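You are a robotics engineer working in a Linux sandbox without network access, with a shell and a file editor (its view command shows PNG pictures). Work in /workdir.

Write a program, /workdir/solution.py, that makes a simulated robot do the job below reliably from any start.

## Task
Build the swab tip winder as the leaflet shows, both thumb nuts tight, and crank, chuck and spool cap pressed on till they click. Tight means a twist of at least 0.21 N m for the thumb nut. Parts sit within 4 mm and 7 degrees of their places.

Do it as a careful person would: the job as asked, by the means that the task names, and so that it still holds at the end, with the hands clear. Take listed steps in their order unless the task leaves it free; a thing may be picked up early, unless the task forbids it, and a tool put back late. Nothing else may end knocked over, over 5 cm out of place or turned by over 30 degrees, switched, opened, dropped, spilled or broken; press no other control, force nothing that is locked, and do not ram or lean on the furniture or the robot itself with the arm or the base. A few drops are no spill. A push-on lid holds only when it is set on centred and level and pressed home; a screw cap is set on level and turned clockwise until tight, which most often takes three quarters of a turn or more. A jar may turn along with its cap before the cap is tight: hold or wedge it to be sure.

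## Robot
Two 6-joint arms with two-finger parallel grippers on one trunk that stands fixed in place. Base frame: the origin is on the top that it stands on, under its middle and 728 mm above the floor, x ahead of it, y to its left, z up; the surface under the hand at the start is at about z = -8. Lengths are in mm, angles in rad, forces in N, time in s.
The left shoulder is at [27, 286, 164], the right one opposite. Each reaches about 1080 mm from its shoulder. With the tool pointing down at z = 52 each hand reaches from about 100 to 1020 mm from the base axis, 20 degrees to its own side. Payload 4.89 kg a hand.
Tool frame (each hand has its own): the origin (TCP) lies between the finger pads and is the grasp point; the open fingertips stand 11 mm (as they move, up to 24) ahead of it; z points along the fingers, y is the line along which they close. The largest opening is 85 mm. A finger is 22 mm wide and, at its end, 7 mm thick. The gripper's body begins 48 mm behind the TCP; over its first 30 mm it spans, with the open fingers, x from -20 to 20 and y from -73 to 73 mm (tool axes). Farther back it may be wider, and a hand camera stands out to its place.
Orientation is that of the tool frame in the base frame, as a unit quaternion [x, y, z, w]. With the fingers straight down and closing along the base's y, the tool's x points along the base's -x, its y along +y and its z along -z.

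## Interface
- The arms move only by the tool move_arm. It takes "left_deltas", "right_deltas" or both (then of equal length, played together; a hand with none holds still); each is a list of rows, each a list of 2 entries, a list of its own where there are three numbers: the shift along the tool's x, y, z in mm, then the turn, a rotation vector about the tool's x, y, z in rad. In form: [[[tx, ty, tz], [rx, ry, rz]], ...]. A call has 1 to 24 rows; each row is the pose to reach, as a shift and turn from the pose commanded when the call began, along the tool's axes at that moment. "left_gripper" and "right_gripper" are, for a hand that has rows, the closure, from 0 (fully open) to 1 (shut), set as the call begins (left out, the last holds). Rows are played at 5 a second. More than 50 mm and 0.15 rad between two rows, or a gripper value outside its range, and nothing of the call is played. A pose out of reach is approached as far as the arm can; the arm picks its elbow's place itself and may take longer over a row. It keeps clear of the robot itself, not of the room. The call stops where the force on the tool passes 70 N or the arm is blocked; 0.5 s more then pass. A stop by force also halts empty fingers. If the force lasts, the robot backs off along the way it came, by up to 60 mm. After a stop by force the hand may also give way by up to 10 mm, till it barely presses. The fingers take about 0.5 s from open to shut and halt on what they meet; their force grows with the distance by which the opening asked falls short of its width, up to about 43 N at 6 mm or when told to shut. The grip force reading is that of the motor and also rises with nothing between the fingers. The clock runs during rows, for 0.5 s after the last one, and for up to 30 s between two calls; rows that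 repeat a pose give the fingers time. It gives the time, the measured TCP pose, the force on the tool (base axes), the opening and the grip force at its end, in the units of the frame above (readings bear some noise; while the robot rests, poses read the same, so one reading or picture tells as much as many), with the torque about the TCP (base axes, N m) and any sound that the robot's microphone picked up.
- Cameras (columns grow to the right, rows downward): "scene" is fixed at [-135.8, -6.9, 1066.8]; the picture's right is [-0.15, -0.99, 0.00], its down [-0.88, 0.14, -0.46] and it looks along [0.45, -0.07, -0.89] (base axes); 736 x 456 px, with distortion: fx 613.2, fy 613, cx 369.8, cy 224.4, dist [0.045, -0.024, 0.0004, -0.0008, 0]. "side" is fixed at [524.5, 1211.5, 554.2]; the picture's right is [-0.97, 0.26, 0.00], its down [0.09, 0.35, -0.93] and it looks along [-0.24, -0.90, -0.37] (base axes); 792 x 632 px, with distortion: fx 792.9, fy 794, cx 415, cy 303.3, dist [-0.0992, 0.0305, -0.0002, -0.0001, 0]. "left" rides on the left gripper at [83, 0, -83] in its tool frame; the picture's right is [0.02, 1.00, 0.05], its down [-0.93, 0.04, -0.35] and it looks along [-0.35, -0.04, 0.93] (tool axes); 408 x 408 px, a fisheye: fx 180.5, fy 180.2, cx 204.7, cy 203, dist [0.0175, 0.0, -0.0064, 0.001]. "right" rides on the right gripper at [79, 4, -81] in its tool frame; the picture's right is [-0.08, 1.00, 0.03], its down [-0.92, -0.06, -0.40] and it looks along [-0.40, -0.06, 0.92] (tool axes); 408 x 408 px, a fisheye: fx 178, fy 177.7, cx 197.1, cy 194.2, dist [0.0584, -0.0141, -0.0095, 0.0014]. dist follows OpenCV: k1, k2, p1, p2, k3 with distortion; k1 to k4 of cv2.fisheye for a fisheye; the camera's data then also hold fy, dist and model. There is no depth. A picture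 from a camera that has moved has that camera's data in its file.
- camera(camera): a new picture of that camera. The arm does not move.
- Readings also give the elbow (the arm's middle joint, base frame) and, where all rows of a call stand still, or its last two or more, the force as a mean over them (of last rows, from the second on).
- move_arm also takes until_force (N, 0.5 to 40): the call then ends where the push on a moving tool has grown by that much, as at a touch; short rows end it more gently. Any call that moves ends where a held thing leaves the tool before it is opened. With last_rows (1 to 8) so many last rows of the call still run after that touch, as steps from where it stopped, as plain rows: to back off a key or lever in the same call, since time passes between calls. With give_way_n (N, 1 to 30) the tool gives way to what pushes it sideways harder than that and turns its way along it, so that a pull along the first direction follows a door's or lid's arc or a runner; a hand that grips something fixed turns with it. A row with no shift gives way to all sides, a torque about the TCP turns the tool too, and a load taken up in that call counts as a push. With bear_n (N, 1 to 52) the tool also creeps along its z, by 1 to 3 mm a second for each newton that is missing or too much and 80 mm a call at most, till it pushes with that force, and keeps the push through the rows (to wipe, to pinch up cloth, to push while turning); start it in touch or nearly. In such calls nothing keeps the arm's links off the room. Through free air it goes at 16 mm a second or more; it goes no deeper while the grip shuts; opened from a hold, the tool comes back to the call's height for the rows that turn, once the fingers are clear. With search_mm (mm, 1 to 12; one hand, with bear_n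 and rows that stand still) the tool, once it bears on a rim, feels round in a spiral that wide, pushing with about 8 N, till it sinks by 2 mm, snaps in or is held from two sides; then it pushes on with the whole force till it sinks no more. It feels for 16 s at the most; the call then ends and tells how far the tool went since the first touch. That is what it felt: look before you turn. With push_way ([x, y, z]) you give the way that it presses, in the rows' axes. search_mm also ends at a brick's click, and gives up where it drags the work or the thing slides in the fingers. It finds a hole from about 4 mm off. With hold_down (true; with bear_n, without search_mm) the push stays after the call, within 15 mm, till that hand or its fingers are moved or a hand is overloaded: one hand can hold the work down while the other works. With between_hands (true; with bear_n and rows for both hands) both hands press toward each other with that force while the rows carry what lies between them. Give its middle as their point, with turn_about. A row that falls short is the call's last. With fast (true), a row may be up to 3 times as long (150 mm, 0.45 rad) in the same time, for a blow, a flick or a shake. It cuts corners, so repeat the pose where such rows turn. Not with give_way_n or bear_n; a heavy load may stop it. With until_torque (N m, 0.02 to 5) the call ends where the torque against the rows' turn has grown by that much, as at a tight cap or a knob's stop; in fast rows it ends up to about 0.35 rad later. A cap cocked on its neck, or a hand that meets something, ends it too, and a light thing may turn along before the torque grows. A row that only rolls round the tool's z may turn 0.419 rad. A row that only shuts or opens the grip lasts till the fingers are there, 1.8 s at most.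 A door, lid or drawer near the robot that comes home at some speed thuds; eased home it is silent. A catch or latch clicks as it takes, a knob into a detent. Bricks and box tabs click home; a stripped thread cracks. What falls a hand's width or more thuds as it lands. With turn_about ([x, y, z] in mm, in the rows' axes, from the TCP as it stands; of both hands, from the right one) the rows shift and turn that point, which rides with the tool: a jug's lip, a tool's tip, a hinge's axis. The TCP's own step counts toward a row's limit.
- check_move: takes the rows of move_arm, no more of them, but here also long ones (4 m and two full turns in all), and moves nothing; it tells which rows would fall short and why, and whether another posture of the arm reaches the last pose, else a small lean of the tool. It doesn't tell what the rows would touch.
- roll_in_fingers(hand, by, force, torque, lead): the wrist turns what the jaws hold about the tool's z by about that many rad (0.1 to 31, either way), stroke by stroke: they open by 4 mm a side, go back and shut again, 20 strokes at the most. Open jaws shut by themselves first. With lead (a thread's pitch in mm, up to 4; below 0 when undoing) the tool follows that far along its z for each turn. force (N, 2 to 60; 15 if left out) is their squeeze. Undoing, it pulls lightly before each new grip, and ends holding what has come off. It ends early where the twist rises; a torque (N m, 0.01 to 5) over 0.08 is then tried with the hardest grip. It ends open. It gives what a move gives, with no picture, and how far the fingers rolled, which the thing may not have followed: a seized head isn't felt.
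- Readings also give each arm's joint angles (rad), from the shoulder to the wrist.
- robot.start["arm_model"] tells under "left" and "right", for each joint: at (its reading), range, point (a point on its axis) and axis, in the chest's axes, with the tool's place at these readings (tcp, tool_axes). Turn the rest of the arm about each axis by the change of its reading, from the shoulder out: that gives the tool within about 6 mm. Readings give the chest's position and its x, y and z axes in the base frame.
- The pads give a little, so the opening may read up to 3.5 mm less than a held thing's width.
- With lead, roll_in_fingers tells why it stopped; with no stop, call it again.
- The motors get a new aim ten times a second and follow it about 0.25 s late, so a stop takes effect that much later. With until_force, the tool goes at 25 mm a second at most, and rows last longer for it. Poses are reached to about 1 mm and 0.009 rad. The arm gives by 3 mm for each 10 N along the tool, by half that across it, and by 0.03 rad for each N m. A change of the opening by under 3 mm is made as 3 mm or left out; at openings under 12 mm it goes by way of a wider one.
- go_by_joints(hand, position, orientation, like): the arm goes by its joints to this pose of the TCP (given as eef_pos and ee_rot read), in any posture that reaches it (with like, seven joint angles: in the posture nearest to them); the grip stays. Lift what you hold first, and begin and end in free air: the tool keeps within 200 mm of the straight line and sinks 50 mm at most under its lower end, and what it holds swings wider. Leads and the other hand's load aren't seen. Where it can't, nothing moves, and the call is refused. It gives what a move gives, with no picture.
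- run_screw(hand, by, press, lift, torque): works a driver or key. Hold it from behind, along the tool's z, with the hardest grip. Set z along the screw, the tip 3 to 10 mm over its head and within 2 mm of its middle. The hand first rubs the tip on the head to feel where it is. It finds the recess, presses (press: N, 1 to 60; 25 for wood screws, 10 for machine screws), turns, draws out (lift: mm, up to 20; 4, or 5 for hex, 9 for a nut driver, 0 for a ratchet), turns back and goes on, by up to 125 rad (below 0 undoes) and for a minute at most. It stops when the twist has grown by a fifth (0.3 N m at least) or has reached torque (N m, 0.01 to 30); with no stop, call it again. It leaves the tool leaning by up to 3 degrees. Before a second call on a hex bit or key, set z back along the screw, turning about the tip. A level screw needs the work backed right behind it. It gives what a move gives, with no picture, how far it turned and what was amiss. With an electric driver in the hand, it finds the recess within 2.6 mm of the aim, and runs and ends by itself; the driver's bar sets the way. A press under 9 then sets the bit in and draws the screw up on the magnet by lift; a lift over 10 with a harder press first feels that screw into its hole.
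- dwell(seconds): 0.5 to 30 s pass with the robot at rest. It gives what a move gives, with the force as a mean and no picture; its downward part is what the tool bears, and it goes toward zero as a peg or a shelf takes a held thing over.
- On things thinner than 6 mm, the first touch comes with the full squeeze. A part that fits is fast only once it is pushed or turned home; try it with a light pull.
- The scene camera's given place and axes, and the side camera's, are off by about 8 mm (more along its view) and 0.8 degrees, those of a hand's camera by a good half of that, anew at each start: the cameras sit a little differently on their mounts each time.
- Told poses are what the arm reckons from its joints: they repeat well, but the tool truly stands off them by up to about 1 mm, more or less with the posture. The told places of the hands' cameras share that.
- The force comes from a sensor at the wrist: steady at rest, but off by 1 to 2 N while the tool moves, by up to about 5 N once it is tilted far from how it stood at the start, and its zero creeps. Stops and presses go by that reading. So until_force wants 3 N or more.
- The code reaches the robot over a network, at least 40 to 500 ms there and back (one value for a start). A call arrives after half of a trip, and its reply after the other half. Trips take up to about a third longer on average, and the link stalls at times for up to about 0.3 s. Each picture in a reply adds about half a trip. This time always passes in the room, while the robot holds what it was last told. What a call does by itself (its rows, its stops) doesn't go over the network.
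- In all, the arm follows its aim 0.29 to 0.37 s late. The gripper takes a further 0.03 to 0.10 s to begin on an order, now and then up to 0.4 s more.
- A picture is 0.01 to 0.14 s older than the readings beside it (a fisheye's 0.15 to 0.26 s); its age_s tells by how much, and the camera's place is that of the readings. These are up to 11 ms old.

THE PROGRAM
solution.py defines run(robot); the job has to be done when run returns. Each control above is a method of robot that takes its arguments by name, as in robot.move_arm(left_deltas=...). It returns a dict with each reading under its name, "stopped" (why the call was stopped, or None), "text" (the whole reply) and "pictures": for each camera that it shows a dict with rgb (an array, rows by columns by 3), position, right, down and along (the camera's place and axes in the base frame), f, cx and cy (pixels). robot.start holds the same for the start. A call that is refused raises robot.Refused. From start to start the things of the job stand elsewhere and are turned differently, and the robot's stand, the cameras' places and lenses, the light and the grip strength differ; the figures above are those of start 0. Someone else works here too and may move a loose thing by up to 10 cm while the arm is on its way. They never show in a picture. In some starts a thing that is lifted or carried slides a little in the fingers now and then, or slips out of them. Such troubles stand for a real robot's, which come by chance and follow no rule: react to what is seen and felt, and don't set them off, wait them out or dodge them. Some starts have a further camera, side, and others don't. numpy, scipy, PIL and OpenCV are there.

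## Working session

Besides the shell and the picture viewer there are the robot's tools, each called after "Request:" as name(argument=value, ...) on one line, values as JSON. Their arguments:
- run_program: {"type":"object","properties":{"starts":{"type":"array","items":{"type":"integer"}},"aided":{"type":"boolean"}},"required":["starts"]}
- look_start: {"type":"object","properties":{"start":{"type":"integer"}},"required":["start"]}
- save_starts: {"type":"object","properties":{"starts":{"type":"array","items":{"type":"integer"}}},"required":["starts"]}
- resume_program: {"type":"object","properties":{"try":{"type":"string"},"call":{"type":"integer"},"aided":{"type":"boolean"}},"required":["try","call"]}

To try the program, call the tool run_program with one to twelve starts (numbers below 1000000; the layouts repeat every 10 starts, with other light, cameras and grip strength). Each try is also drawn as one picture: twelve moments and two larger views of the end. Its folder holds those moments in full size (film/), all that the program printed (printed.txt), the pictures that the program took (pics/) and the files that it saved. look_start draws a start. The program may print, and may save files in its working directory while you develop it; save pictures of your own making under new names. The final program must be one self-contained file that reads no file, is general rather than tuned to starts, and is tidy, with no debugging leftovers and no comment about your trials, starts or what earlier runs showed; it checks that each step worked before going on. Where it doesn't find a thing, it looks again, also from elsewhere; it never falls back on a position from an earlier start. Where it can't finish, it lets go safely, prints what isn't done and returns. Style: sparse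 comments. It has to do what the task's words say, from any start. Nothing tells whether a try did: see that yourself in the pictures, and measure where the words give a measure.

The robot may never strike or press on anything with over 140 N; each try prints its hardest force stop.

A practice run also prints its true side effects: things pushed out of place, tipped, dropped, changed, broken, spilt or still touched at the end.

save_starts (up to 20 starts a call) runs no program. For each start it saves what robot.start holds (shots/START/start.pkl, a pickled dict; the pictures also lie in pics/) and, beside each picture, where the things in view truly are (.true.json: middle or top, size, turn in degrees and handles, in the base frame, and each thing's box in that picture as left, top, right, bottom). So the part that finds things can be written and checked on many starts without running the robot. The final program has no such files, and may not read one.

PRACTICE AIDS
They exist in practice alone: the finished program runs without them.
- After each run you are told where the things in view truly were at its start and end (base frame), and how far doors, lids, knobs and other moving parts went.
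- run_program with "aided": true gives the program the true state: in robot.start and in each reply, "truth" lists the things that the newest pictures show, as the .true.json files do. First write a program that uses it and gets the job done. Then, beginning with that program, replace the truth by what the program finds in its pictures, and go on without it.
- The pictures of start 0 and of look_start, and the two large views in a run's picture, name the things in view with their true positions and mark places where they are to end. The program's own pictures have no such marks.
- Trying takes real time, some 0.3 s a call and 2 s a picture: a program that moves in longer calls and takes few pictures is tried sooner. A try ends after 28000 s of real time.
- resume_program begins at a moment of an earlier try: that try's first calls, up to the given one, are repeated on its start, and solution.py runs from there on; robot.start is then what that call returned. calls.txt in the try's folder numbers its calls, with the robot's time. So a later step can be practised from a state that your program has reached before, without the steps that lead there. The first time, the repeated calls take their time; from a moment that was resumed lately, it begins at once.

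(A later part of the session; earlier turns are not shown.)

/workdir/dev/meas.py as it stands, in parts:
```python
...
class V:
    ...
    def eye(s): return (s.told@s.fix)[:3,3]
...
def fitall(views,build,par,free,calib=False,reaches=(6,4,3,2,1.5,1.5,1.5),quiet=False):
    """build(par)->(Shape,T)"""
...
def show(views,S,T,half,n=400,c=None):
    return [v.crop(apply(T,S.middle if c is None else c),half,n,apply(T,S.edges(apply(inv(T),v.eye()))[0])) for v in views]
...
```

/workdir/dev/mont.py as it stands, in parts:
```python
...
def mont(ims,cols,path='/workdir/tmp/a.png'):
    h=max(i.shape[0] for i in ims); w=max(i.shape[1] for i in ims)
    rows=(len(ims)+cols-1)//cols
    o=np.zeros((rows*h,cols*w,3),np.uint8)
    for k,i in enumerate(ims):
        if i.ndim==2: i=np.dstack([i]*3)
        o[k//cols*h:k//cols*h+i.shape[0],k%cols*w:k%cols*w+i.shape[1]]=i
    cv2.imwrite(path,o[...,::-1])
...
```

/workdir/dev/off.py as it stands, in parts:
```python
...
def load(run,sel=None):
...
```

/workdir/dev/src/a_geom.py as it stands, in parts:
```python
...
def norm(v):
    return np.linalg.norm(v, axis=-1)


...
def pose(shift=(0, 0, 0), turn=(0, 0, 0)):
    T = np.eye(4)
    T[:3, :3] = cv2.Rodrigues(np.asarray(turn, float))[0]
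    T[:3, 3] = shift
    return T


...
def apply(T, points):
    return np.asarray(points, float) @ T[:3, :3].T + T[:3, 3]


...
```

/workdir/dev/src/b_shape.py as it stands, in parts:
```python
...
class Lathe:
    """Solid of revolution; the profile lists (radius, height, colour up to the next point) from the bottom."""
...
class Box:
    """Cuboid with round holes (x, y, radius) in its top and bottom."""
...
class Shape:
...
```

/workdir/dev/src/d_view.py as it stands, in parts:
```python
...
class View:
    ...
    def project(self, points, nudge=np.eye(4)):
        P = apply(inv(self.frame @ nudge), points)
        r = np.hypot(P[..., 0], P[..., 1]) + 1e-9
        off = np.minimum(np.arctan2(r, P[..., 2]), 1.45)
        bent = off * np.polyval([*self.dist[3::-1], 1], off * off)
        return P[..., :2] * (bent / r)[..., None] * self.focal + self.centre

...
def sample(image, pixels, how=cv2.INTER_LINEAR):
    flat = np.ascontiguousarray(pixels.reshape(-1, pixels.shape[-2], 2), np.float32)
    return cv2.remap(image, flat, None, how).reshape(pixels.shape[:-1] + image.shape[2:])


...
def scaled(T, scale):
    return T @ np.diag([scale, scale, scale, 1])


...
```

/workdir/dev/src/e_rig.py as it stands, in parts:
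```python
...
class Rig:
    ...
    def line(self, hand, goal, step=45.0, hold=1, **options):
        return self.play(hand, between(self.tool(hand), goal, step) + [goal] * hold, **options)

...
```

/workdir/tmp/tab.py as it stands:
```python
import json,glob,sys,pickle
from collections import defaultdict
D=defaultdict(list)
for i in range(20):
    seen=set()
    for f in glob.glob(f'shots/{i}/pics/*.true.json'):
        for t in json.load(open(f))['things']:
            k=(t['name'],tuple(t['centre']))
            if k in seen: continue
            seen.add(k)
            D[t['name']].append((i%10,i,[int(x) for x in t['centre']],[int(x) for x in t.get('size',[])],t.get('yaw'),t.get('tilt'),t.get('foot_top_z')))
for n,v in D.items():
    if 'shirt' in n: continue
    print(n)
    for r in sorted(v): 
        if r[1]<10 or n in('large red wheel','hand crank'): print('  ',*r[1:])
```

```bash
cd /workdir; python3 tmp/tab.py; cat dev/meas.py dev/m2.py dev/mont.py
```

```text
large red wheel
   0 [342, 198, 32] [53, 53, 58] -13.0 0 [3.0, 61.0]
   10 [342, 198, 32] [53, 53, 58] -13.0 0 [3.0, 61.0]
   1 [49, 139, 11] [53, 53, 57] 142.0 125 [-34.0, 57.0]
   11 [49, 139, 11] [53, 53, 57] 142.0 125 [-34.0, 57.0]
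   2 [113, 85, 19] [52, 52, 57] 133.0 0 [-10.0, 47.0]
   12 [113, 85, 19] [52, 52, 57] 133.0 0 [-10.0, 47.0]
   3 [226, 159, 33] [54, 54, 58] -35.0 0 [4.0, 62.0]
   13 [226, 159, 33] [54, 54, 58] -35.0 0 [4.0, 62.0]
   4 [259, 233, 36] [53, 53, 58] -167.0 0 [7.0, 65.0]
   14 [259, 233, 36] [53, 53, 58] -167.0 0 [7.0, 65.0]
   5 [175, 103, 32] [52, 52, 57] 156.0 0 [4.0, 61.0]
   15 [175, 103, 32] [52, 52, 57] 156.0 0 [4.0, 61.0]
   6 [73, 102, 11] [55, 55, 60] 100.0 126 [-33.0, 54.0]
   16 [73, 102, 11] [55, 55, 60] 100.0 126 [-33.0, 54.0]
   7 [130, 141, 35] [54, 54, 59] 102.0 0 [5.0, 65.0]
   17 [130, 141, 35] [54, 54, 59] 102.0 0 [5.0, 65.0]
   8 [94, 125, 27] [55, 55, 60] -76.0 57 [-16.0, 71.0]
   18 [94, 125, 27] [55, 55, 60] -76.0 57 [-16.0, 71.0]
   9 [161, 121, 37] [54, 54, 59] 82.0 0 [8.0, 67.0]
   19 [161, 121, 37] [54, 54, 59] 82.0 0 [8.0, 67.0]
yellow idler wheel
   0 [349, 20, 11] [41, 41, 15] -39.0 0 [3.0, 18.0]
   1 [199, 115, 12] [40, 40, 15] -15.0 0 [4.0, 19.0]
   2 [299, 144, 9] [40, 40, 15] -27.0 0 [2.0, 16.0]
   3 [278, 18, 11] [41, 41, 15] -179.0 0 [4.0, 19.0]
   4 [404, 225, 11] [41, 41, 15] 64.0 0 [4.0, 19.0]
   5 [350, -41, 9] [40, 40, 15] 74.0 0 [1.0, 16.0]
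   6 [254, 136, 11] [43, 43, 16] 3.0 0 [3.0, 19.0]
   7 [264, 160, 10] [42, 42, 16] 11.0 0 [3.0, 18.0]
   8 [238, 140, 16] [42, 42, 16] -139.0 0 [8.0, 24.0]
   9 [124, 26, 10] [42, 42, 16] 15.0 32 [-8.0, 28.0]
small blue wheel
   0 [144, 310, 21] [25, 25, 58] 9.0 0 [-8.0, 50.0]
   1 [133, 214, 36] [24, 24, 57] 154.0 0 [7.0, 64.0]
   2 [188, 205, 30] [24, 24, 57] 20.0 0 [2.0, 58.0]
   3 [1, 127, 22] [25, 25, 58] 14.0 0 [-8.0, 51.0]
   4 [174, 245, 21] [25, 25, 58] -118.0 0 [-8.0, 50.0]
   5 [75, 60, 19] [24, 24, 57] 92.0 0 [-10.0, 47.0]
   6 [118, 163, 33] [26, 26, 60] -31.0 0 [3.0, 64.0]
   7 [110, 216, 35] [25, 25, 59] 47.0 0 [5.0, 65.0]
   8 [104, 198, 38] [25, 25, 60] 104.0 0 [8.0, 68.0]
   9 [138, 196, 37] [25, 25, 59] -176.0 0 [8.0, 67.0]
spacer sleeve
   0 [265, 440, 2] [17, 16, 21] -149.0 0 [-8.0, 13.0]
   0 [424, 248, 14] [17, 16, 21] 37.0 0 [3.0, 24.0]
   1 [189, 353, 3] [17, 16, 21] 36.0 0 [-7.0, 14.0]
   1 [296, 239, 15] [17, 16, 21] 20.0 0 [4.0, 25.0]
   2 [101, 227, 12] [17, 16, 20] 19.0 0 [2.0, 22.0]
   2 [212, 331, 1] [17, 16, 20] 170.0 0 [-10.0, 11.0]
   3 [124, 297, 3] [17, 16, 21] 126.0 0 [-8.0, 13.0]
   3 [167, 307, 3] [17, 16, 21] -127.0 0 [-8.0, 13.0]
   4 [329, 447, 3] [17, 16, 21] 17.0 0 [-8.0, 13.0]
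   4 [366, 422, 3] [17, 16, 21] -160.0 0 [-8.0, 13.0]
   5 [78, 212, 0] [17, 16, 20] -39.0 0 [-10.0, 11.0]
   5 [242, 344, 0] [17, 16, 20] -16.0 0 [-10.0, 11.0]
   6 [209, 194, 14] [18, 17, 22] 34.0 0 [3.0, 25.0]
   6 [232, 338, 2] [18, 17, 22] -45.0 0 [-9.0, 13.0]
   7 [155, 220, 13] [17, 17, 21] -66.0 0 [3.0, 24.0]
   7 [272, 223, 13] [17, 17, 21] 4.0 0 [3.0, 24.0]
   8 [104, 298, 19] [18, 17, 22] -9.0 0 [8.0, 29.0]
   8 [174, 336, 7] [18, 17, 22] -162.0 0 [-4.0, 18.0]
   9 [166, 345, 1] [18, 17, 21] 6.0 90 [-10.0, 12.0]
   9 [249, 336, 15] [18, 17, 21] 146.0 0 [5.0, 26.0]
bridge bar
   0 [328, 369, 17] [198, 27, 6] 165.0 0 [15.0, 20.0]
   1 [208, 295, 18] [195, 26, 6] -172.0 0 [16.0, 21.0]
   2 [226, 269, 16] [194, 26, 6] -165.0 0 [13.0, 18.0]
   3 [149, 245, 18] [199, 27, 6] -164.0 0 [15.0, 21.0]
   4 [366, 360, 18] [198, 27, 6] -7.0 0 [15.0, 21.0]
   5 [225, 259, 15] [193, 26, 6] -166.0 0 [12.0, 18.0]
   6 [236, 281, 18] [206, 28, 6] -179.0 0 [15.0, 21.0]
   7 [183, 307, 17] [202, 27, 6] -162.0 0 [14.0, 20.0]
   8 [221, 282, 23] [204, 27, 6] -160.0 0 [20.0, 26.0]
   9 [205, 282, 19] [202, 27, 6] -161.0 0 [16.0, 22.0]
cotton spool
   0 [347, -175, 23] [46, 43, 40] -160.0 0 [3.0, 43.0]
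   1 [409, -332, 24] [45, 43, 39] -137.0 0 [4.0, 44.0]
   2 [445, -192, 21] [45, 42, 39] 99.0 0 [2.0, 41.0]
   3 [397, -228, 24] [46, 44, 40] 165.0 0 [4.0, 44.0]
   4 [307, -374, 12] [46, 44, 40] -9.0 0 [-8.0, 32.0]
   5 [427, -232, 21] [45, 42, 39] 170.0 0 [1.0, 40.0]
   6 [374, -174, 24] [47, 45, 42] -166.0 0 [3.0, 45.0]
   7 [252, -428, 19] [47, 44, 41] -162.0 23 [-10.0, 47.0]
   8 [396, -191, 28] [47, 45, 41] 111.0 0 [8.0, 49.0]
   9 [459, -207, 25] [47, 44, 41] -68.0 0 [5.0, 46.0]
guide post
   0 [255, -272, 41] [17, 17, 70] 11.0 0 [6.0, 76.0]
   1 [304, -333, 41] [17, 17, 68] -98.0 0 [7.0, 76.0]
   2 [377, -342, 38] [17, 17, 68] -76.0 0 [4.0, 72.0]
   3 [308, -383, 42] [17, 17, 70] -87.0 0 [7.0, 76.0]
   4 [237, -274, 41] [17, 17, 70] 14.0 0 [7.0, 76.0]
   5 [347, -360, 38] [17, 17, 68] -79.0 0 [4.0, 72.0]
   6 [336, -382, 42] [18, 18, 72] -81.0 0 [6.0, 79.0]
   7 [323, -314, 38] [17, 17, 71] -117.0 0 [3.0, 73.0]
   8 [312, -374, 47] [18, 18, 72] 8.0 0 [11.0, 82.0]
   9 [365, -354, 43] [18, 18, 71] -76.0 0 [8.0, 79.0]
wetting cup
   0 [147, -168, 20] [34, 34, 34] -99.0 0 [3.0, 37.0]
   1 [216, -243, 21] [34, 34, 34] -26.0 0 [4.0, 38.0]
   2 [229, -240, 18] [34, 34, 34] -108.0 0 [2.0, 35.0]
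   3 [116, -302, 10] [34, 34, 34] 53.0 0 [-8.0, 27.0]
   4 [193, -112, 21] [34, 34, 34] 27.0 0 [4.0, 38.0]
   5 [184, -335, 7] [33, 33, 33] -24.0 0 [-10.0, 24.0]
   6 [191, -318, 21] [36, 36, 36] -148.0 0 [3.0, 39.0]
   7 [125, -276, 8] [35, 35, 35] -113.0 0 [-9.0, 26.0]
   8 [135, -271, 14] [35, 35, 35] 158.0 0 [-4.0, 31.0]
   9 [281, -352, 22] [35, 35, 35] -84.0 0 [5.0, 40.0]
thumb nut
   0 [216, -167, 10] [29, 27, 13] 61.0 0 [3.0, 17.0]
   0 [390, -82, 10] [29, 27, 13] -112.0 0 [3.0, 17.0]
   1 [103, -277, 0] [28, 27, 13] -109.0 0 [-7.0, 6.0]
   1 [278, -300, 11] [28, 27, 13] -55.0 0 [4.0, 17.0]
   2 [313, -311, 8] [28, 27, 13] 125.0 0 [2.0, 15.0]
   2 [456, -293, 8] [28, 27, 13] 170.0 0 [2.0, 15.0]
   3 [196, -277, 11] [29, 27, 13] -86.0 0 [4.0, 17.0]
   3 [364, -369, 11] [29, 27, 13] 61.0 0 [4.0, 17.0]
   4 [91, -171, -1] [29, 27, 13] -104.0 0 [-8.0, 6.0]
   4 [330, -306, 10] [29, 27, 13] 173.0 0 [4.0, 17.0]
   5 [136, -232, -3] [28, 26, 13] 163.0 0 [-10.0, 3.0]
   5 [284, -330, 8] [28, 26, 13] 105.0 0 [1.0, 14.0]
   6 [262, -204, 10] [30, 28, 14] -26.0 0 [3.0, 17.0]
   6 [269, -267, 10] [30, 28, 14] 67.0 0 [3.0, 17.0]
   7 [221, -355, 9] [29, 28, 14] 163.0 0 [3.0, 16.0]
   7 [426, -248, 9] [29, 28, 14] -137.0 0 [3.0, 16.0]
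   8 [154, -332, 5] [29, 28, 14] -104.0 22 [-8.0, 19.0]
   8 [452, -398, 15] [29, 28, 14] -18.0 0 [8.0, 22.0]
   9 [164, -312, 0] [29, 28, 14] -47.0 0 [-7.0, 7.0]
   9 [427, -384, 12] [29, 28, 14] -135.0 0 [5.0, 18.0]
hand crank
   0 [319, -334, 9] [52, 23, 37] -125.0 68 [-9.0, 26.0]
   10 [319, -334, 9] [52, 23, 37] -125.0 68 [-9.0, 26.0]
   1 [281, -210, 13] [51, 23, 37] 82.0 91 [-2.0, 28.0]
   11 [281, -210, 13] [51, 23, 37] 82.0 91 [-2.0, 28.0]
   2 [293, -200, 10] [51, 22, 36] 25.0 91 [-5.0, 25.0]
   12 [293, -200, 10] [51, 22, 36] 25.0 91 [-5.0, 25.0]
   3 [253, -297, 13] [52, 23, 37] 110.0 91 [-2.0, 28.0]
   13 [253, -297, 13] [52, 23, 37] 110.0 91 [-2.0, 28.0]
   4 [241, -210, 14] [52, 23, 37] -136.0 92 [0.0, 28.0]
   14 [241, -210, 14] [52, 23, 37] -136.0 92 [0.0, 28.0]
   5 [197, -434, -1] [51, 22, 36] -34.0 91 [-16.0, 14.0]
   15 [197, -434, -1] [51, 22, 36] -34.0 91 [-16.0, 14.0]
   6 [260, -435, 13] [54, 24, 39] -85.0 91 [-3.0, 29.0]
   16 [260, -435, 13] [54, 24, 39] -85.0 91 [-3.0, 29.0]
   7 [387, -315, 12] [53, 23, 38] 148.0 91 [-4.0, 27.0]
   17 [387, -315, 12] [53, 23, 38] 148.0 91 [-4.0, 27.0]
   8 [365, -473, 5] [53, 24, 38] -130.0 91 [-10.0, 21.0]
   18 [365, -473, 5] [53, 24, 38] -130.0 91 [-10.0, 21.0]
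   9 [478, -346, 14] [53, 23, 38] -109.0 91 [-2.0, 30.0]
   19 [478, -346, 14] [53, 23, 38] -109.0 91 [-2.0, 30.0]
brass chuck
   0 [132, -241, 12] [17, 17, 27] -6.0 90 [3.0, 20.0]
   1 [201, -301, 13] [17, 17, 26] 139.0 90 [4.0, 21.0]
   2 [209, -339, -1] [17, 17, 26] -47.0 90 [-10.0, 7.0]
   3 [176, -372, 12] [17, 17, 27] -163.0 90 [4.0, 21.0]
   4 [101, -100, 1] [17, 17, 27] -45.0 90 [-8.0, 9.0]
   5 [272, -282, 10] [17, 17, 26] -167.0 90 [1.0, 18.0]
   6 [146, -247, 0] [18, 18, 28] -19.0 90 [-9.0, 9.0]
   7 [247, -247, 11] [17, 17, 27] -170.0 90 [1.0, 21.0]
   8 [262, -377, 17] [18, 18, 27] 176.0 90 [7.0, 27.0]
   9 [229, -357, 13] [18, 18, 27] -175.0 90 [5.0, 22.0]
orange spool cap
   0 [140, -115, 10] [21, 21, 14] 69.0 0 [3.0, 17.0]
   1 [366, -152, 11] [21, 21, 14] 164.0 0 [4.0, 18.0]
   2 [273, -399, 9] [20, 20, 14] 75.0 0 [2.0, 16.0]
   3 [184, -434, 11] [21, 21, 14] -31.0 0 [4.0, 18.0]
   4 [366, -177, 11] [21, 21, 14] 76.0 0 [4.0, 18.0]
   5 [414, -141, 8] [20, 20, 14] 45.0 0 [1.0, 15.0]
   6 [222, -437, 11] [22, 22, 15] -154.0 0 [3.0, 18.0]
   7 [97, -188, -2] [21, 21, 15] 153.0 0 [-9.0, 5.0]
   8 [314, -317, 15] [22, 22, 15] 25.0 0 [8.0, 23.0]
   9 [226, -424, 0] [21, 21, 15] -17.0 0 [-7.0, 8.0]
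tip winder leaflet
   0 [492, -374, 124] [420, 193, 265] -96.0 0 [-8.0, 257.0]
   1 [564, -319, 126] [420, 193, 265] -79.0 0 [-7.0, 258.0]
   2 [657, -334, 123] [420, 193, 265] -74.0 0 [-10.0, 256.0]
   4 [487, -380, 125] [420, 193, 265] -100.0 0 [-8.0, 258.0]
   5 [631, -397, 123] [420, 193, 265] -80.0 0 [-10.0, 256.0]
   6 [607, -343, 124] [420, 193, 265] -86.0 0 [-9.0, 257.0]
   8 [600, -385, 129] [420, 193, 265] -83.0 0 [-4.0, 261.0]
   9 [649, -358, 126] [420, 193, 265] -74.0 0 [-7.0, 258.0]
cream assembly board
   3 [229, -77, 5] [746, 268, 25] -75.0 0 [-8.0, 17.0]
   7 [249, -28, 4] [757, 272, 25] -78.0 0 [-9.0, 16.0]
exec(open('/workdir/dev/src/a_geom.py').read()); exec(open('/workdir/dev/src/b_shape.py').read())
import pickle
from mont import mont
class V:
    def __init__(s,p):
        s.p=p; s.told=np.eye(4); s.told[:3]=np.column_stack([p['right'],p['down'],p['along'],p['position']]); s.fix=np.eye(4)
        s.img=cv2.GaussianBlur(p['rgb'].astype(np.float32),(0,0),.6)
    def project(s,P,fix=None):
        p=s.p; P=apply(inv(s.told@(s.fix if fix is None else fix)),P); x,y,z=np.moveaxis(P,-1,0); k=p['dist']
        r=np.hypot(x,y)+1e-9; t=np.arctan2(r,z); td=t*(1+k[0]*t**2+k[1]*t**4+k[2]*t**6+k[3]*t**8)
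        o=np.stack([p['f']*td*x/r+p['cx'],p['fy']*td*y/r+p['cy']],-1); o[t>1.5]=-99; return o
    def eye(s): return (s.told@s.fix)[:3,3]
    def crop(s,c,half,n=400,pts=None):
        a=unit(c-s.eye()); r=unit(np.cross(a,EZ)); d=np.cross(a,r)
        u,v=np.meshgrid(np.linspace(-half,half,n),np.linspace(-half,half,n))
        i=cv2.remap(s.p['rgb'],s.project(c+u[...,None]*r+v[...,None]*d).astype(np.float32),None,cv2.INTER_CUBIC)
        i=(255*(i/255)**.7).astype(np.uint8)
        if pts is not None:
            q=pts-s.eye(); q=q/(q@a)[:,None]*norm(c-s.eye())
            for x,y in zip((q@r/half+1)/2*(n-1),(q@d/half+1)/2*(n-1)): cv2.circle(i,(int(x*16),int(y*16)),14,(0,255,0),-1,cv2.LINE_AA,4)
        return i
def find(v,P,Tn,reach):
    a=v.project(P); t=unit(v.project(P+.3*Tn)-a); n=np.stack([-t[:,1],t[:,0]],-1)
    k=np.arange(-reach-1,reach+1.01,.25)
    prof=cv2.remap(v.img,(a[:,None]+k[:,None]*n[:,None]).astype(np.float32),None,cv2.INTER_CUBIC)
    g=norm(prof[:,6:]-prof[:,:-6]); k=k[3:-3]
    pk=(g[:,1:-1]>=g[:,2:])&(g[:,1:-1]>g[:,:-2])
    sc=pk*g[:,1:-1]*np.exp(-.5*(k[1:-1]/reach)**2); j=sc.argmax(1)+1; i=np.arange(len(a))
    off=k[j]+.125*(g[i,j+1]-g[i,j-1])/np.maximum(2*g[i,j]-g[i,j+1]-g[i,j-1],1e-3)
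    w=np.clip(sc.max(1)/30,0,1)*(norm(a-[v.p['cx'],v.p['cy']])<192)
    return a+off[:,None]*n*(w>0)[:,None],n,w
def fitall(views,build,par,free,calib=False,reaches=(6,4,3,2,1.5,1.5,1.5),quiet=False):
    """build(par)->(Shape,T)"""
    for reach in reaches:
        S,T=build(par); alts=[]
        for f in free:
            p=dict(par); e=1e-4; p[f]+=e; alts.append(build(p))
        J=[];r=[];W=[]
        for v in views:
            eye=apply(inv(T),v.eye()); P,Tn,tr=S.edges(eye); Pw=apply(T,P)
            m,n,w=find(v,Pw,Tn@T[:3,:3].T,reach); a=v.project(Pw); cols=[]
            for S2,T2 in alts:
                P2=S2.edges(eye)[0]; d=cdist(P,P2); P2=np.where(d.min(1)[:,None]<.01,P2[d.argmin(1)],P)
                cols.append(((v.project(apply(T2,P2))-a)*n).sum(1)/1e-4)
            if calib:
                for e in np.eye(6)*1e-4: cols.append(((v.project(Pw,v.fix@pose(e[:3],e[3:]/100))-a)*n).sum(1)/1e-4)
            J.append(np.array(cols).T); r.append(((m-a)*n).sum(1)); W.append(w*tr)
        per=[round(float(np.sqrt((np.minimum(x*x,1)*w).sum()/w.sum())),2) for x,w in zip(r,W)]
        J,r,W=map(np.concatenate,(J,r,W)); x=np.zeros(J.shape[1])
        for it in range(8):
            w=W/(1+((r-J@x)/(reach/4))**2)**2
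            H=J.T@(J*w[:,None])+.02*np.eye(len(x)); x=np.linalg.solve(H,J.T@(w*r))
        for f,d in zip(free,x): par[f]+=d
        if calib:
            fix=views[0].fix@pose(x[-6:-3],x[-3:]/100)
            for v in views: v.fix=fix
    if not quiet:
        print('rms',per); sd=np.sqrt(np.diag(np.linalg.inv(H)))*.5
        print(' '.join(f'{f}={par[f]:.2f}({s:.2f})' for f,s in zip(free,sd)))
        if calib: print('fix',views[0].fix[:3,3].round(2),np.degrees(rotvec(views[0].fix)).round(2),sd[-6:].round(2))
    return build(par)
def show(views,S,T,half,n=400,c=None):
    return [v.crop(apply(T,S.middle if c is None else c),half,n,apply(T,S.edges(apply(inv(T),v.eye()))[0])) for v in views]
def place(p,s=1): return pose((p['x'],p['y'],p['z']),(0,0,p['yaw']/57.2958))@pose(turn=(p.get('rx',0)/57.2958,p.get('ry',0)/57.2958,0))@np.diag([s,s,s,1])
from meas import *
from off import truth_of
SC={1:.9375,7:.971,8:.979,9:.971}
def get(st,name,k=0):
    S=pickle.load(open(f'../runs/008_start{st}/shots.pkl','rb'))
    t=[t for t in truth_of(st) if name in t['name']][k]
    vs=[]
    for s in S:
        if s['tag'].split(' ',1)[1]==t['name'] and norm(s['position']-t['centre'])<230:
            v=V(s); v.fix=s['fix']; vs.append(v)
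    return vs,t
L=lambda *p,at=(0,0):Lathe([(a,b,'x') for a,b in p],at)
def wheel(p): return [L((0,0),(p['ar'],0),(p['ar'],p['w0']),(p['wr'],p['w0']),(p['wr'],p['t0']),(p['R'],p['t0']),(p['R'],p['t1']),(p['dr'],p['t1']),(p['dr']-.5,p['t1']+.8),(p['ar'],p['t1']+.8),(p['ar'],p['sh']),(p['tr'],p['sh']),(p['tr'],p['H']),(0,p['H']))]
def tube(p): return [L((0,0),(p['hr'],0),(p['R'],0),(p['R'],p['H']),(p['hr'],p['H']),(0,p['H']))]
M={'red':(wheel,dict(ar=4.8,w0=14,wr=11,t0=16,R=28,t1=29,dr=26,sh=49,tr=3.3,H=61),61,[1,8,9]),
'blue':(wheel,dict(ar=4.8,w0=14,wr=11,t0=16,R=13,t1=29,dr=11,sh=49,tr=3.3,H=61),61,[8,7]),
'idler':(tube,dict(hr=5.3,R=21.5,H=16),16,[9,7]),
'sleeve':(tube,dict(hr=4.7,R=8.8,H=22),22,[7,1]),
'nut':(tube,dict(hr=4.2,R=14.6,H=14),14,[7,9]),
'cup':(tube,dict(hr=15,R=18,H=36),36,[9]),
'cap':(lambda p:[L((0,0),(p['R'],0),(p['R'],p['H']),(0,p['H']))],dict(R=11,H=15),15,[8,7]),
'chuck':(lambda p:[L((0,0),(p['hr'],0),(p['R'],0),(p['R'],p['c']),(p['tr'],p['H']),(0,p['H']))],dict(hr=3.5,R=9,c=20,tr=3.5,H=28),28,[1,9]),
'cotton':(lambda p:[L((0,0),(p['hr'],0),(p['R'],0),(p['R'],p['f0']),(p['cr'],p['f0']),(p['cr'],p['f1']),(p['R'],p['f1']),(p['R'],p['H']),(p['hr'],p['H']),(0,p['H']))],dict(hr=5.5,R=23,f0=3,cr=21,f1=39,H=42),42,[7,1]),
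'post':(lambda p:[L((0,0),(4.8,0),(4.8,p['c0']),(p['cr'],p['c0']),(p['cr'],p['c1']),(p['sr'],p['c1']),(p['sr'],p['h0']),(p['R'],p['h0']),(p['R'],p['H']),(0,p['H']))],dict(c0=12,cr=8,c1=14,sr=4.8,h0=50,R=9,H=73),73,[7,1,9]),
'crank':(lambda p:[L((0,0),(3.5,0),(p['R'],0),(p['R'],p['h']),(0,p['h'])),Box((10,-p['ay'],p['a0']),(p['ax'],p['ay'],p['a1']),'x'),L((0,p['a1']),(4.5,p['a1']),(p['kr'],p['a1']+4),(p['kr'],p['H']-2),(5,p['H']),(0,p['H']),at=(p['kx'],0))],dict(R=12,h=22,ay=6,a0=17,a1=21,ax=42,kr=7,kx=36,H=39),39,[7,1,9]),
'bridge':(lambda p:[Box((-p['a'],-p['b'],0),(p['a'],p['b'],6),'x',[(p['x0'],0,p['r0']),(p['x1'],0,p['r1']),(p['x2'],0,p['r1']),(p['x3'],0,p['r0'])])],dict(a=104,b=14,x0=-90,x1=-40,x2=45,x3=90,r0=4.8,r1=5.4),6,[7,1,9])}
ims=[]
for n,(f,p0,H,sts) in M.items():
    for st in sts:
        vs,t=get(st,n); s=SC[st]; best=None
        sh=Shape(*f(p0),pitch=30)
        for az in (np.arange(0,6.28,.1) if t['tilt'] else [0]):
          for flip in ((0,PI) if n=='crank' else (0,)):
            R=pose(turn=(0,0,az))@pose(turn=(np.radians(t['tilt']),0,0))@pose(turn=(0,0,flip+(-.14 if flip==0 else .14)*(n=='crank')+(np.radians(t['yaw']) if n=='bridge' else 0)))
            T=pose(t['centre'])@R@np.diag([s,s,s,1])@pose(-sh.middle); sc=0
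            for v in vs:
                P,Tn,tr=sh.edges(apply(inv(T),v.eye())); sc+=(find(v,apply(T,P),Tn@T[:3,:3].T,2)[2]*tr).sum()/tr.sum()
            if best is None or sc>best[0]: best=sc,R
        def build(p): return Shape(*f(p),pitch=30),pose((p['x'],p['y'],p['z']),np.array([p['rx'],p['ry'],p['rz']])/30)@best[1]@np.diag([s,s,s,1])@pose(-sh.middle)
        p=dict(p0,rx=0,ry=0,rz=0,**dict(zip('xyz',t['centre'])))
        ps=['x','y']+(['z','rx','ry','rz'] if t['tilt'] or n=='bridge' else [])
        fitall(vs,build,p,ps,reaches=(4,3),quiet=True)
        S_,T=fitall(vs,build,p,ps+list(p0),reaches=(3,2,2,1.5),quiet=True)
        print(n,st,{k:round(float(p[k]),1) for k in p0},(np.array([p[k] for k in 'xyz'])-t['centre']).round(1))
        ims+=show(vs[:2],S_,T,max(t['size'])*.55+6,200)
mont(ims,10)
import pickle,cv2,numpy as np,sys
def mont(ims,cols,path='/workdir/tmp/a.png'):
    h=max(i.shape[0] for i in ims); w=max(i.shape[1] for i in ims)
    rows=(len(ims)+cols-1)//cols
    o=np.zeros((rows*h,cols*w,3),np.uint8)
    for k,i in enumerate(ims):
        if i.ndim==2: i=np.dstack([i]*3)
        o[k//cols*h:k//cols*h+i.shape[0],k%cols*w:k%cols*w+i.shape[1]]=i
    cv2.imwrite(path,o[...,::-1])
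if __name__=='__main__':
    S=pickle.load(open(sys.argv[1],'rb')); sel=eval(sys.argv[2]); z=float(sys.argv[3]); cols=int(sys.argv[4])
    ims=[]
    for k in sel:
        i=cv2.resize(S[k]['rgb'][::-1,::-1],None,fx=z,fy=z,interpolation=cv2.INTER_CUBIC if z>1 else cv2.INTER_AREA).copy()
        cv2.putText(i,f"{k} {S[k].get('tag','')}",(2,14),0,.5,(255,255,0)); ims.append(i)
    mont(ims,cols)
```

View /workdir/start0/pics/000_scene.png

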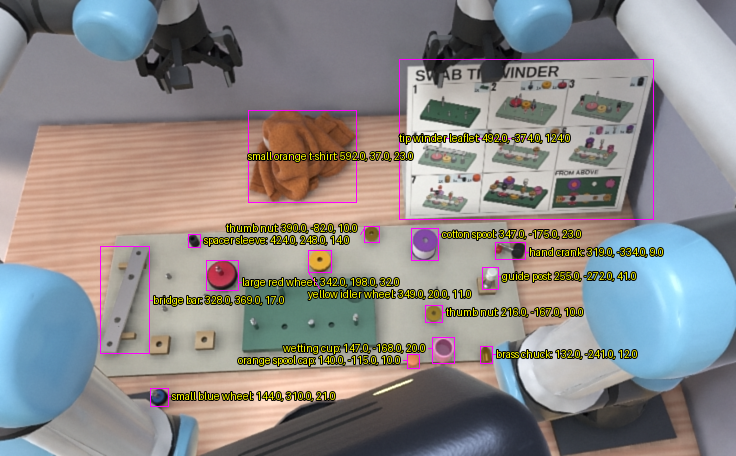

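```bash
cd /workdir; ls -la tmp | head -40; cat dev/e2.py | head -40; ls runs/*; python3 - <<'E'
import json
d=json.load(open('/workdir/shots/0/pics/'+[f for f in __import__('os').listdir('/workdir/shots/0/pics') if 'scene.true' in f][0]))
print(json.dumps(d)[:1500])
E
```

```text
total 14448
drwxr-xr-x 2 agent agent    4096 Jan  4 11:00 .
drwxr-xr-x 8 agent agent    4096 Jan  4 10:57 ..
-rw-r--r-- 1 agent agent 2579380 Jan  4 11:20 a.png
-rw-r--r-- 1 agent agent 2740034 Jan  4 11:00 b.png
-rw-r--r-- 1 agent agent 2986574 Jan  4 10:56 sc0.png
-rw-r--r-- 1 agent agent 3193121 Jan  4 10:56 sc1.png
-rw-r--r-- 1 agent agent 3273750 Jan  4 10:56 sc2.png
-rw-r--r-- 1 agent agent     648 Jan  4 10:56 tab.py
def run(robot):
    b=Bot(robot)
    T={}
    for t in robot.start['truth']: T.setdefault(t['name'],[]).append(np.array(t['centre']))
    cam={}
    for h in('left','right'):
        p,R=b.pose(h); cam[h]=R.T@(robot.start['pictures'][h]['position']-p)
    def look(h,tg,dist,yaw,el,pitch,tag,up=True):
        R=down(yaw,pitch)
        c=np.array(tg)+dist*np.array([-np.cos(yaw)*np.cos(el),-np.sin(yaw)*np.cos(el),np.sin(el)])
        p=c-R@cam[h]
        if up:
            p0,R0=b.pose(h)
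            if p0[2]<150: b.go(h,[p0[0],p0[1],160])
            b.go(h,[p[0],p[1],max(160,p[2])],R)
        b.go(h,p,R,hold=2); b.shot(h,tag)
    b.go('left',[400,420,330])
    b.go('right',[400,-300,330])
    Y=np.radians(14); f=np.array([np.cos(Y),np.sin(Y),0]); l=np.array([-f[1],f[0],0]); B=np.array([260,-50,20.])
    c=np.array([657,-334,123.]); yaw=np.radians(16)
    for yw in (Y,Y+.8,Y+1.6,Y-.6):
        look('right',B,170,yw,1.3,0,'base')
    for u in (-70,0,70):
        look('right',B+l*u,100,Y+.3,1.2,.6,'base')
        look('right',B+l*u,120,Y+.9,.8,.7,'base')
    for n,yws in (('hand crank',(0.6,1.5,2.2)),('cotton spool',(0.3,)),('guide post',(0,1.2)),('thumb nut',(0.3,)),('wetting cup',(0.5,)),('orange spool cap',(0,))):
        for yw in yws:
            look('right',T[n][0],85 if n!='guide post' else 100,yw,1.1 if n!='guide post' else .6,.7,n)
    b.go('right',[330,-400,300]); b.go('right',[330,-520,380],down(0,0))
    b.go('left',[400,200,250])
    for n,yws in (('large red wheel',(-1.2,-2)),('small blue wheel',(-.9,-1.7)),('yellow idler wheel',(-.5,)),('bridge bar',(-.5,)),('spacer sleeve',(-.2,))):
        for yw in yws:
            look('left',T[n][0],90 if n!='bridge bar' else 130,yw,.9 if n not in('bridge bar','spacer sleeve') else 1.4,.7 if n not in('bridge bar','spacer sleeve') else .2,n)
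    for yw in (-1.2,-2.0,-2.8): look('left',T['brass chuck'][0],90,yw,1.2,.5,'chuck')
    b.dump()
runs/002_start8:
pics

runs/003_start2:
calls.txt
film
film.png
pics
printed.txt
shots.pkl
solution.py

runs/004_start2:
calls.txt
film
film.png
pics
printed.txt
shots.pkl
solution.py

runs/005_start0:
calls.txt
film
film.png
pics
printed.txt
shots.pkl
solution.py

runs/006_start8:
calls.txt
film
film.png
pics
printed.txt
probe.pkl
shots.pkl
solution.py

runs/007_start7:
calls.txt
extra.pkl
film
film.png
pics
printed.txt
shots.pkl
solution.py

runs/008_start1:
calls.txt
extra.pkl
film
film.png
pics
printed.txt
shots.pkl
solution.py

runs/008_start7:
calls.txt
extra.pkl
film
film.png
pics
printed.txt
shots.pkl
solution.py

runs/008_start8:
calls.txt
extra.pkl
film
film.png
pics
printed.txt
shots.pkl
solution.py

runs/008_start9:
calls.txt
extra.pkl
film
film.png
pics
printed.txt
shots.pkl
solution.py
{"time_s": 0.0, "things": [{"name": "large red wheel", "centre": [342.0, 198.0, 32.0], "size": [53.0, 53.0, 58.0], "yaw": -13.0, "tilt": 0, "foot_top_z": [3.0, 61.0], "box": [206, 260, 238, 290]}, {"name": "yellow idler wheel", "centre": [349.0, 20.0, 11.0], "size": [41.0, 41.0, 15.0], "yaw": -39.0, "tilt": 0, "foot_top_z": [3.0, 18.0], "box": [308, 250, 331, 272]}, {"name": "small blue wheel", "centre": [144.0, 310.0, 21.0], "size": [25.0, 25.0, 58.0], "yaw": 9.0, "tilt": 0, "foot_top_z": [-8.0, 50.0], "box": [150, 388, 168, 406]}, {"name": "spacer sleeve", "centre": [424.0, 248.0, 14.0], "size": [17.0, 16.0, 21.0], "yaw": 37.0, "tilt": 0, "foot_top_z": [3.0, 24.0], "box": [188, 234, 200, 247]}, {"name": "spacer sleeve", "centre": [265.0, 440.0, 2.0], "size": [17.0, 16.0, 21.0], "yaw": -149.0, "tilt": 0, "foot_top_z": [-8.0, 13.0]}, {"name": "bridge bar", "centre": [328.0, 369.0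, 17.0], "size": [198.0, 27.0, 6.0], "yaw": 165.0, "tilt": 0, "foot_top_z": [15.0, 20.0], "box": [100, 246, 149, 353]}, {"name": "cotton spool", "centre": [347.0, -175.0, 23.0], "size": [46.0, 43.0, 40.0], "yaw": -160.0, "tilt": 0, "foot_top_z": [3.0, 43.0], "box": [411, 228, 438, 260]}, {"name": "guide post", "centre": [255.0, -272.0, 41.0], "size": [17.0, 17.0, 70.0], "yaw": 11.0, "tilt": 0, "foot_top_z": [6.0, 76.0], "box": [482, 267, 498, 289]}, {"name": "wetting cup", "centre": [147.0, -168.0, 20.0], "size": [34.0, 34.0, 34.0], "yaw": -99.0, "tilt": 0, "foot_top_z": [3.0, 37.0], "box": [432, 337,
```

```bash
cd /workdir/dev; cat > t7.py <<'E'
from off import *
ims=[]
for st in (1,8,9):
    rig,V,X=load((8,st)); s=X['scale']; P=X['plates']['left']
    k=1.6
    x,y=np.meshgrid(np.arange(-440,460,1/k),np.arange(230,-200,-1/k))
    pts=apply(scaled(P,s),np.stack([x,y,0*x-22],-1))
    best=np.zeros(x.shape); out=np.zeros(x.shape+(3,),np.uint8)
    for v in V:
        px=v.project(pts); d=v.eye-pts; w=sample(v.free,px)*(d[...,2]/norm(d))**8/norm(d)
        im=sample(v.rgb,px,cv2.INTER_CUBIC); m=w>best; out[m]=im[m]; best=np.maximum(best,w)
    for gx in range(-400,460,100): cv2.putText(out,str(gx),(int((gx+440)*k),12),0,.4,(255,255,0)); cv2.line(out,(int((gx+440)*k),0),(int((gx+440)*k),20),(255,255,0))
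    for gy in range(-100,201,100): cv2.putText(out,str(gy),(0,int((230-gy)*k)),0,.4,(255,255,0)); cv2.line(out,(0,int((230-gy)*k)),(20,int((230-gy)*k)),(255,255,0))
    ims.append(out)
mont(ims,1)
E
python3 t7.py
```

```text
(no output)
```

View /workdir/tmp/a.png

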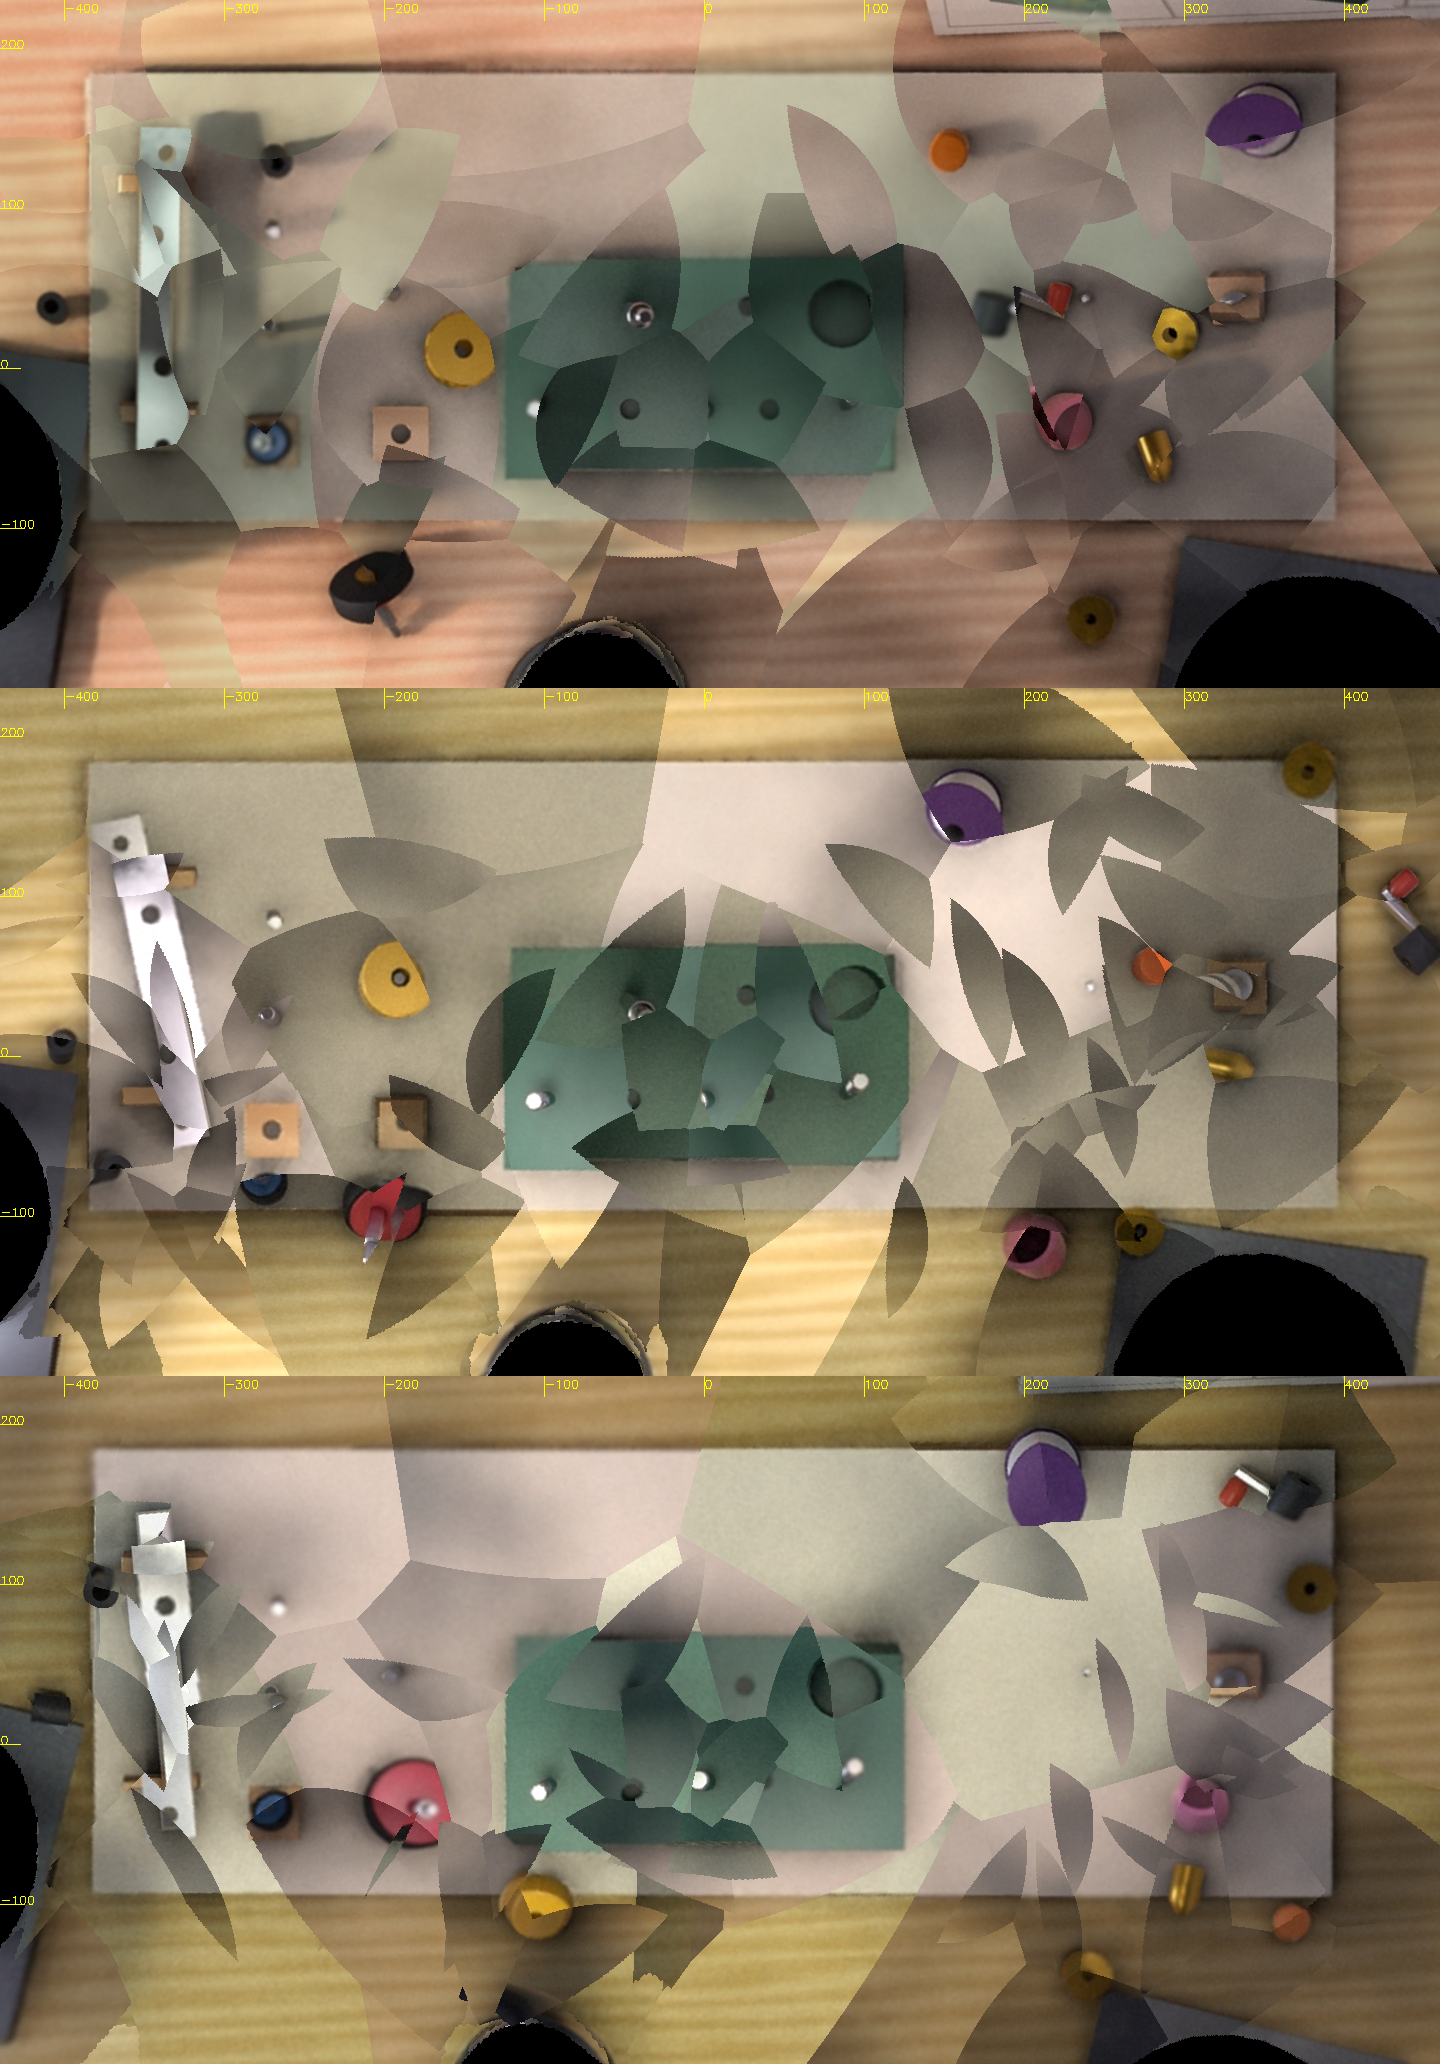

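```bash
cd /workdir/dev; cat > m3.py <<'E'
from meas import *
L=lambda *p,at=(0,0):Lathe([(a,b,'x') for a,b in p],at)
pinf=lambda p:[L((0,0),(p['r'],0),(p['r'],p['h']),(0,p['h']))]
blk=lambda p:[Box((-p['a'],-p['a'],0),(p['a'],p['a'],p['h']),'x',[(0,0,p['r'])])]
stk=lambda p:[Box((-p['a'],-p['b'],0),(p['a'],p['b'],p['h']),'x')]
items=[(blk,dict(x=-270,y=-45,a=16,h=14,r=5.5)),(blk,dict(x=-190,y=-40,a=16,h=14,r=5.5)),(blk,dict(x=335,y=45,a=16,h=14,r=5.5)),
(pinf,dict(x=-270,y=85,r=4,h=18)),(pinf,dict(x=-270,y=25,r=4,h=18)),(pinf,dict(x=-195,y=45,r=4,h=14)),(pinf,dict(x=240,y=45,r=2.5,h=12)),
(stk,dict(x=-340,y=115,a=23,b=5,h=12)),(stk,dict(x=-340,y=-25,a=23,b=5,h=12))]
ims=[]
for f,p0 in items:
  for st in (1,7,8,9):
    S=pickle.load(open(f'../runs/008_start{st}/shots.pkl','rb')); X=pickle.load(open(f'../runs/008_start{st}/extra.pkl','rb'))
    s={1:.9375,7:.971,8:.979,9:.971}[st]; h='left' if p0['x']<0 else 'right'; P=X['plates'][h]@np.diag([s,s,s,1])
    c=apply(P,(p0['x'],p0['y'],-15)); vs=[]
    for q in S:
        if q['hand']!=h: continue
        v=V(q); v.fix=X['fix'][h]; px=v.project(c[None])[0]
        if norm(px-200)<150 and px[1]<215+abs(px[0]-200)*.2 : vs.append((norm(v.eye()-c),v))
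    vs=[v for _,v in sorted(vs,key=lambda a:a[0])[:8]]
    p=dict(p0)
    build=lambda p:(Shape(*f(p),pitch=30),P@pose((p['x'],p['y'],-22)))
    S_,T=fitall(vs,build,p,list(p0),reaches=(4,3,2,2,1.5),quiet=True)
    print(st,{k:round(float(p[k]),1) for k in p0})
    ims+=show(vs[:2],S_,T,30,170)
mont(ims,8)
E
python3 m3.py
```

```text
1 {'x': -270.1, 'y': -44.9, 'a': 15.7, 'h': 14.5, 'r': 10.3}
7 {'x': -270.0, 'y': -45.0, 'a': 15.6, 'h': 14.8, 'r': 10.5}
8 {'x': -270.8, 'y': -45.1, 'a': 16.0, 'h': 14.5, 'r': 5.4}
9 {'x': -271.0, 'y': -44.2, 'a': 15.6, 'h': 14.2, 'r': 9.3}
1 {'x': -190.2, 'y': -39.9, 'a': 15.7, 'h': 14.5, 'r': 5.3}
7 {'x': -189.9, 'y': -40.6, 'a': 15.4, 'h': 12.1, 'r': 2.1}
8 {'x': -190.3, 'y': -40.3, 'a': 16.0, 'h': 15.4, 'r': 5.3}
9 {'x': -191.2, 'y': -39.4, 'a': 15.8, 'h': 12.3, 'r': 4.4}
1 {'x': 334.3, 'y': 44.9, 'a': 15.8, 'h': 15.6, 'r': 9.4}
7 {'x': 335.1, 'y': 44.0, 'a': 15.9, 'h': 13.3, 'r': 5.3}
8 {'x': 335.6, 'y': 45.2, 'a': 16.0, 'h': 13.7, 'r': 3.6}
9 {'x': 336.3, 'y': 43.5, 'a': 15.7, 'h': 14.6, 'r': 4.1}
1 {'x': -264.9, 'y': 85.6, 'r': -0.0, 'h': 25.1}
7 {'x': -270.3, 'y': 83.8, 'r': 3.0, 'h': 14.9}
8 {'x': -267.3, 'y': 85.8, 'r': 1.4, 'h': 18.4}
9 {'x': -270.2, 'y': 91.0, 'r': 3.3, 'h': 13.5}
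1 {'x': -270.5, 'y': 25.1, 'r': 3.6, 'h': 14.1}
7 {'x': -269.9, 'y': 24.8, 'r': 4.0, 'h': 13.9}
8 {'x': -270.5, 'y': 24.6, 'r': 3.9, 'h': 13.6}
9 {'x': -271.6, 'y': 26.2, 'r': 3.9, 'h': 14.0}
1 {'x': -194.9, 'y': 45.3, 'r': 3.6, 'h': 13.9}
7 {'x': -195.2, 'y': 45.2, 'r': 3.2, 'h': 14.8}
8 {'x': -195.0, 'y': 44.7, 'r': 5.0, 'h': 17.2}
9 {'x': -195.4, 'y': 45.7, 'r': 3.1, 'h': 14.2}
1 {'x': 239.5, 'y': 44.8, 'r': 2.2, 'h': 10.8}
7 {'x': 239.8, 'y': 43.4, 'r': 1.8, 'h': 3.0}
8 {'x': 240.8, 'y': 44.5, 'r': 1.3, 'h': 10.3}
9 {'x': 240.4, 'y': 44.6, 'r': 1.4, 'h': 10.6}
1 {'x': -343.0, 'y': 115.5, 'a': 23.9, 'b': 4.5, 'h': 10.3}
7 {'x': -336.1, 'y': 115.1, 'a': 18.5, 'b': 4.8, 'h': 11.7}
8 {'x': -339.5, 'y': 114.7, 'a': 22.5, 'b': 4.3, 'h': 12.5}
9 {'x': -341.9, 'y': 117.5, 'a': 22.6, 'b': 4.0, 'h': 6.8}
1 {'x': -340.4, 'y': -26.3, 'a': 22.1, 'b': 5.6, 'h': 11.5}
7 {'x': -343.9, 'y': -26.7, 'a': 25.4, 'b': 4.8, 'h': 11.5}
8 {'x': -341.8, 'y': -26.1, 'a': 25.1, 'b': 4.8, 'h': 13.8}
9 {'x': -342.6, 'y': -24.2, 'a': 22.9, 'b': 6.4, 'h': 14.3}
```

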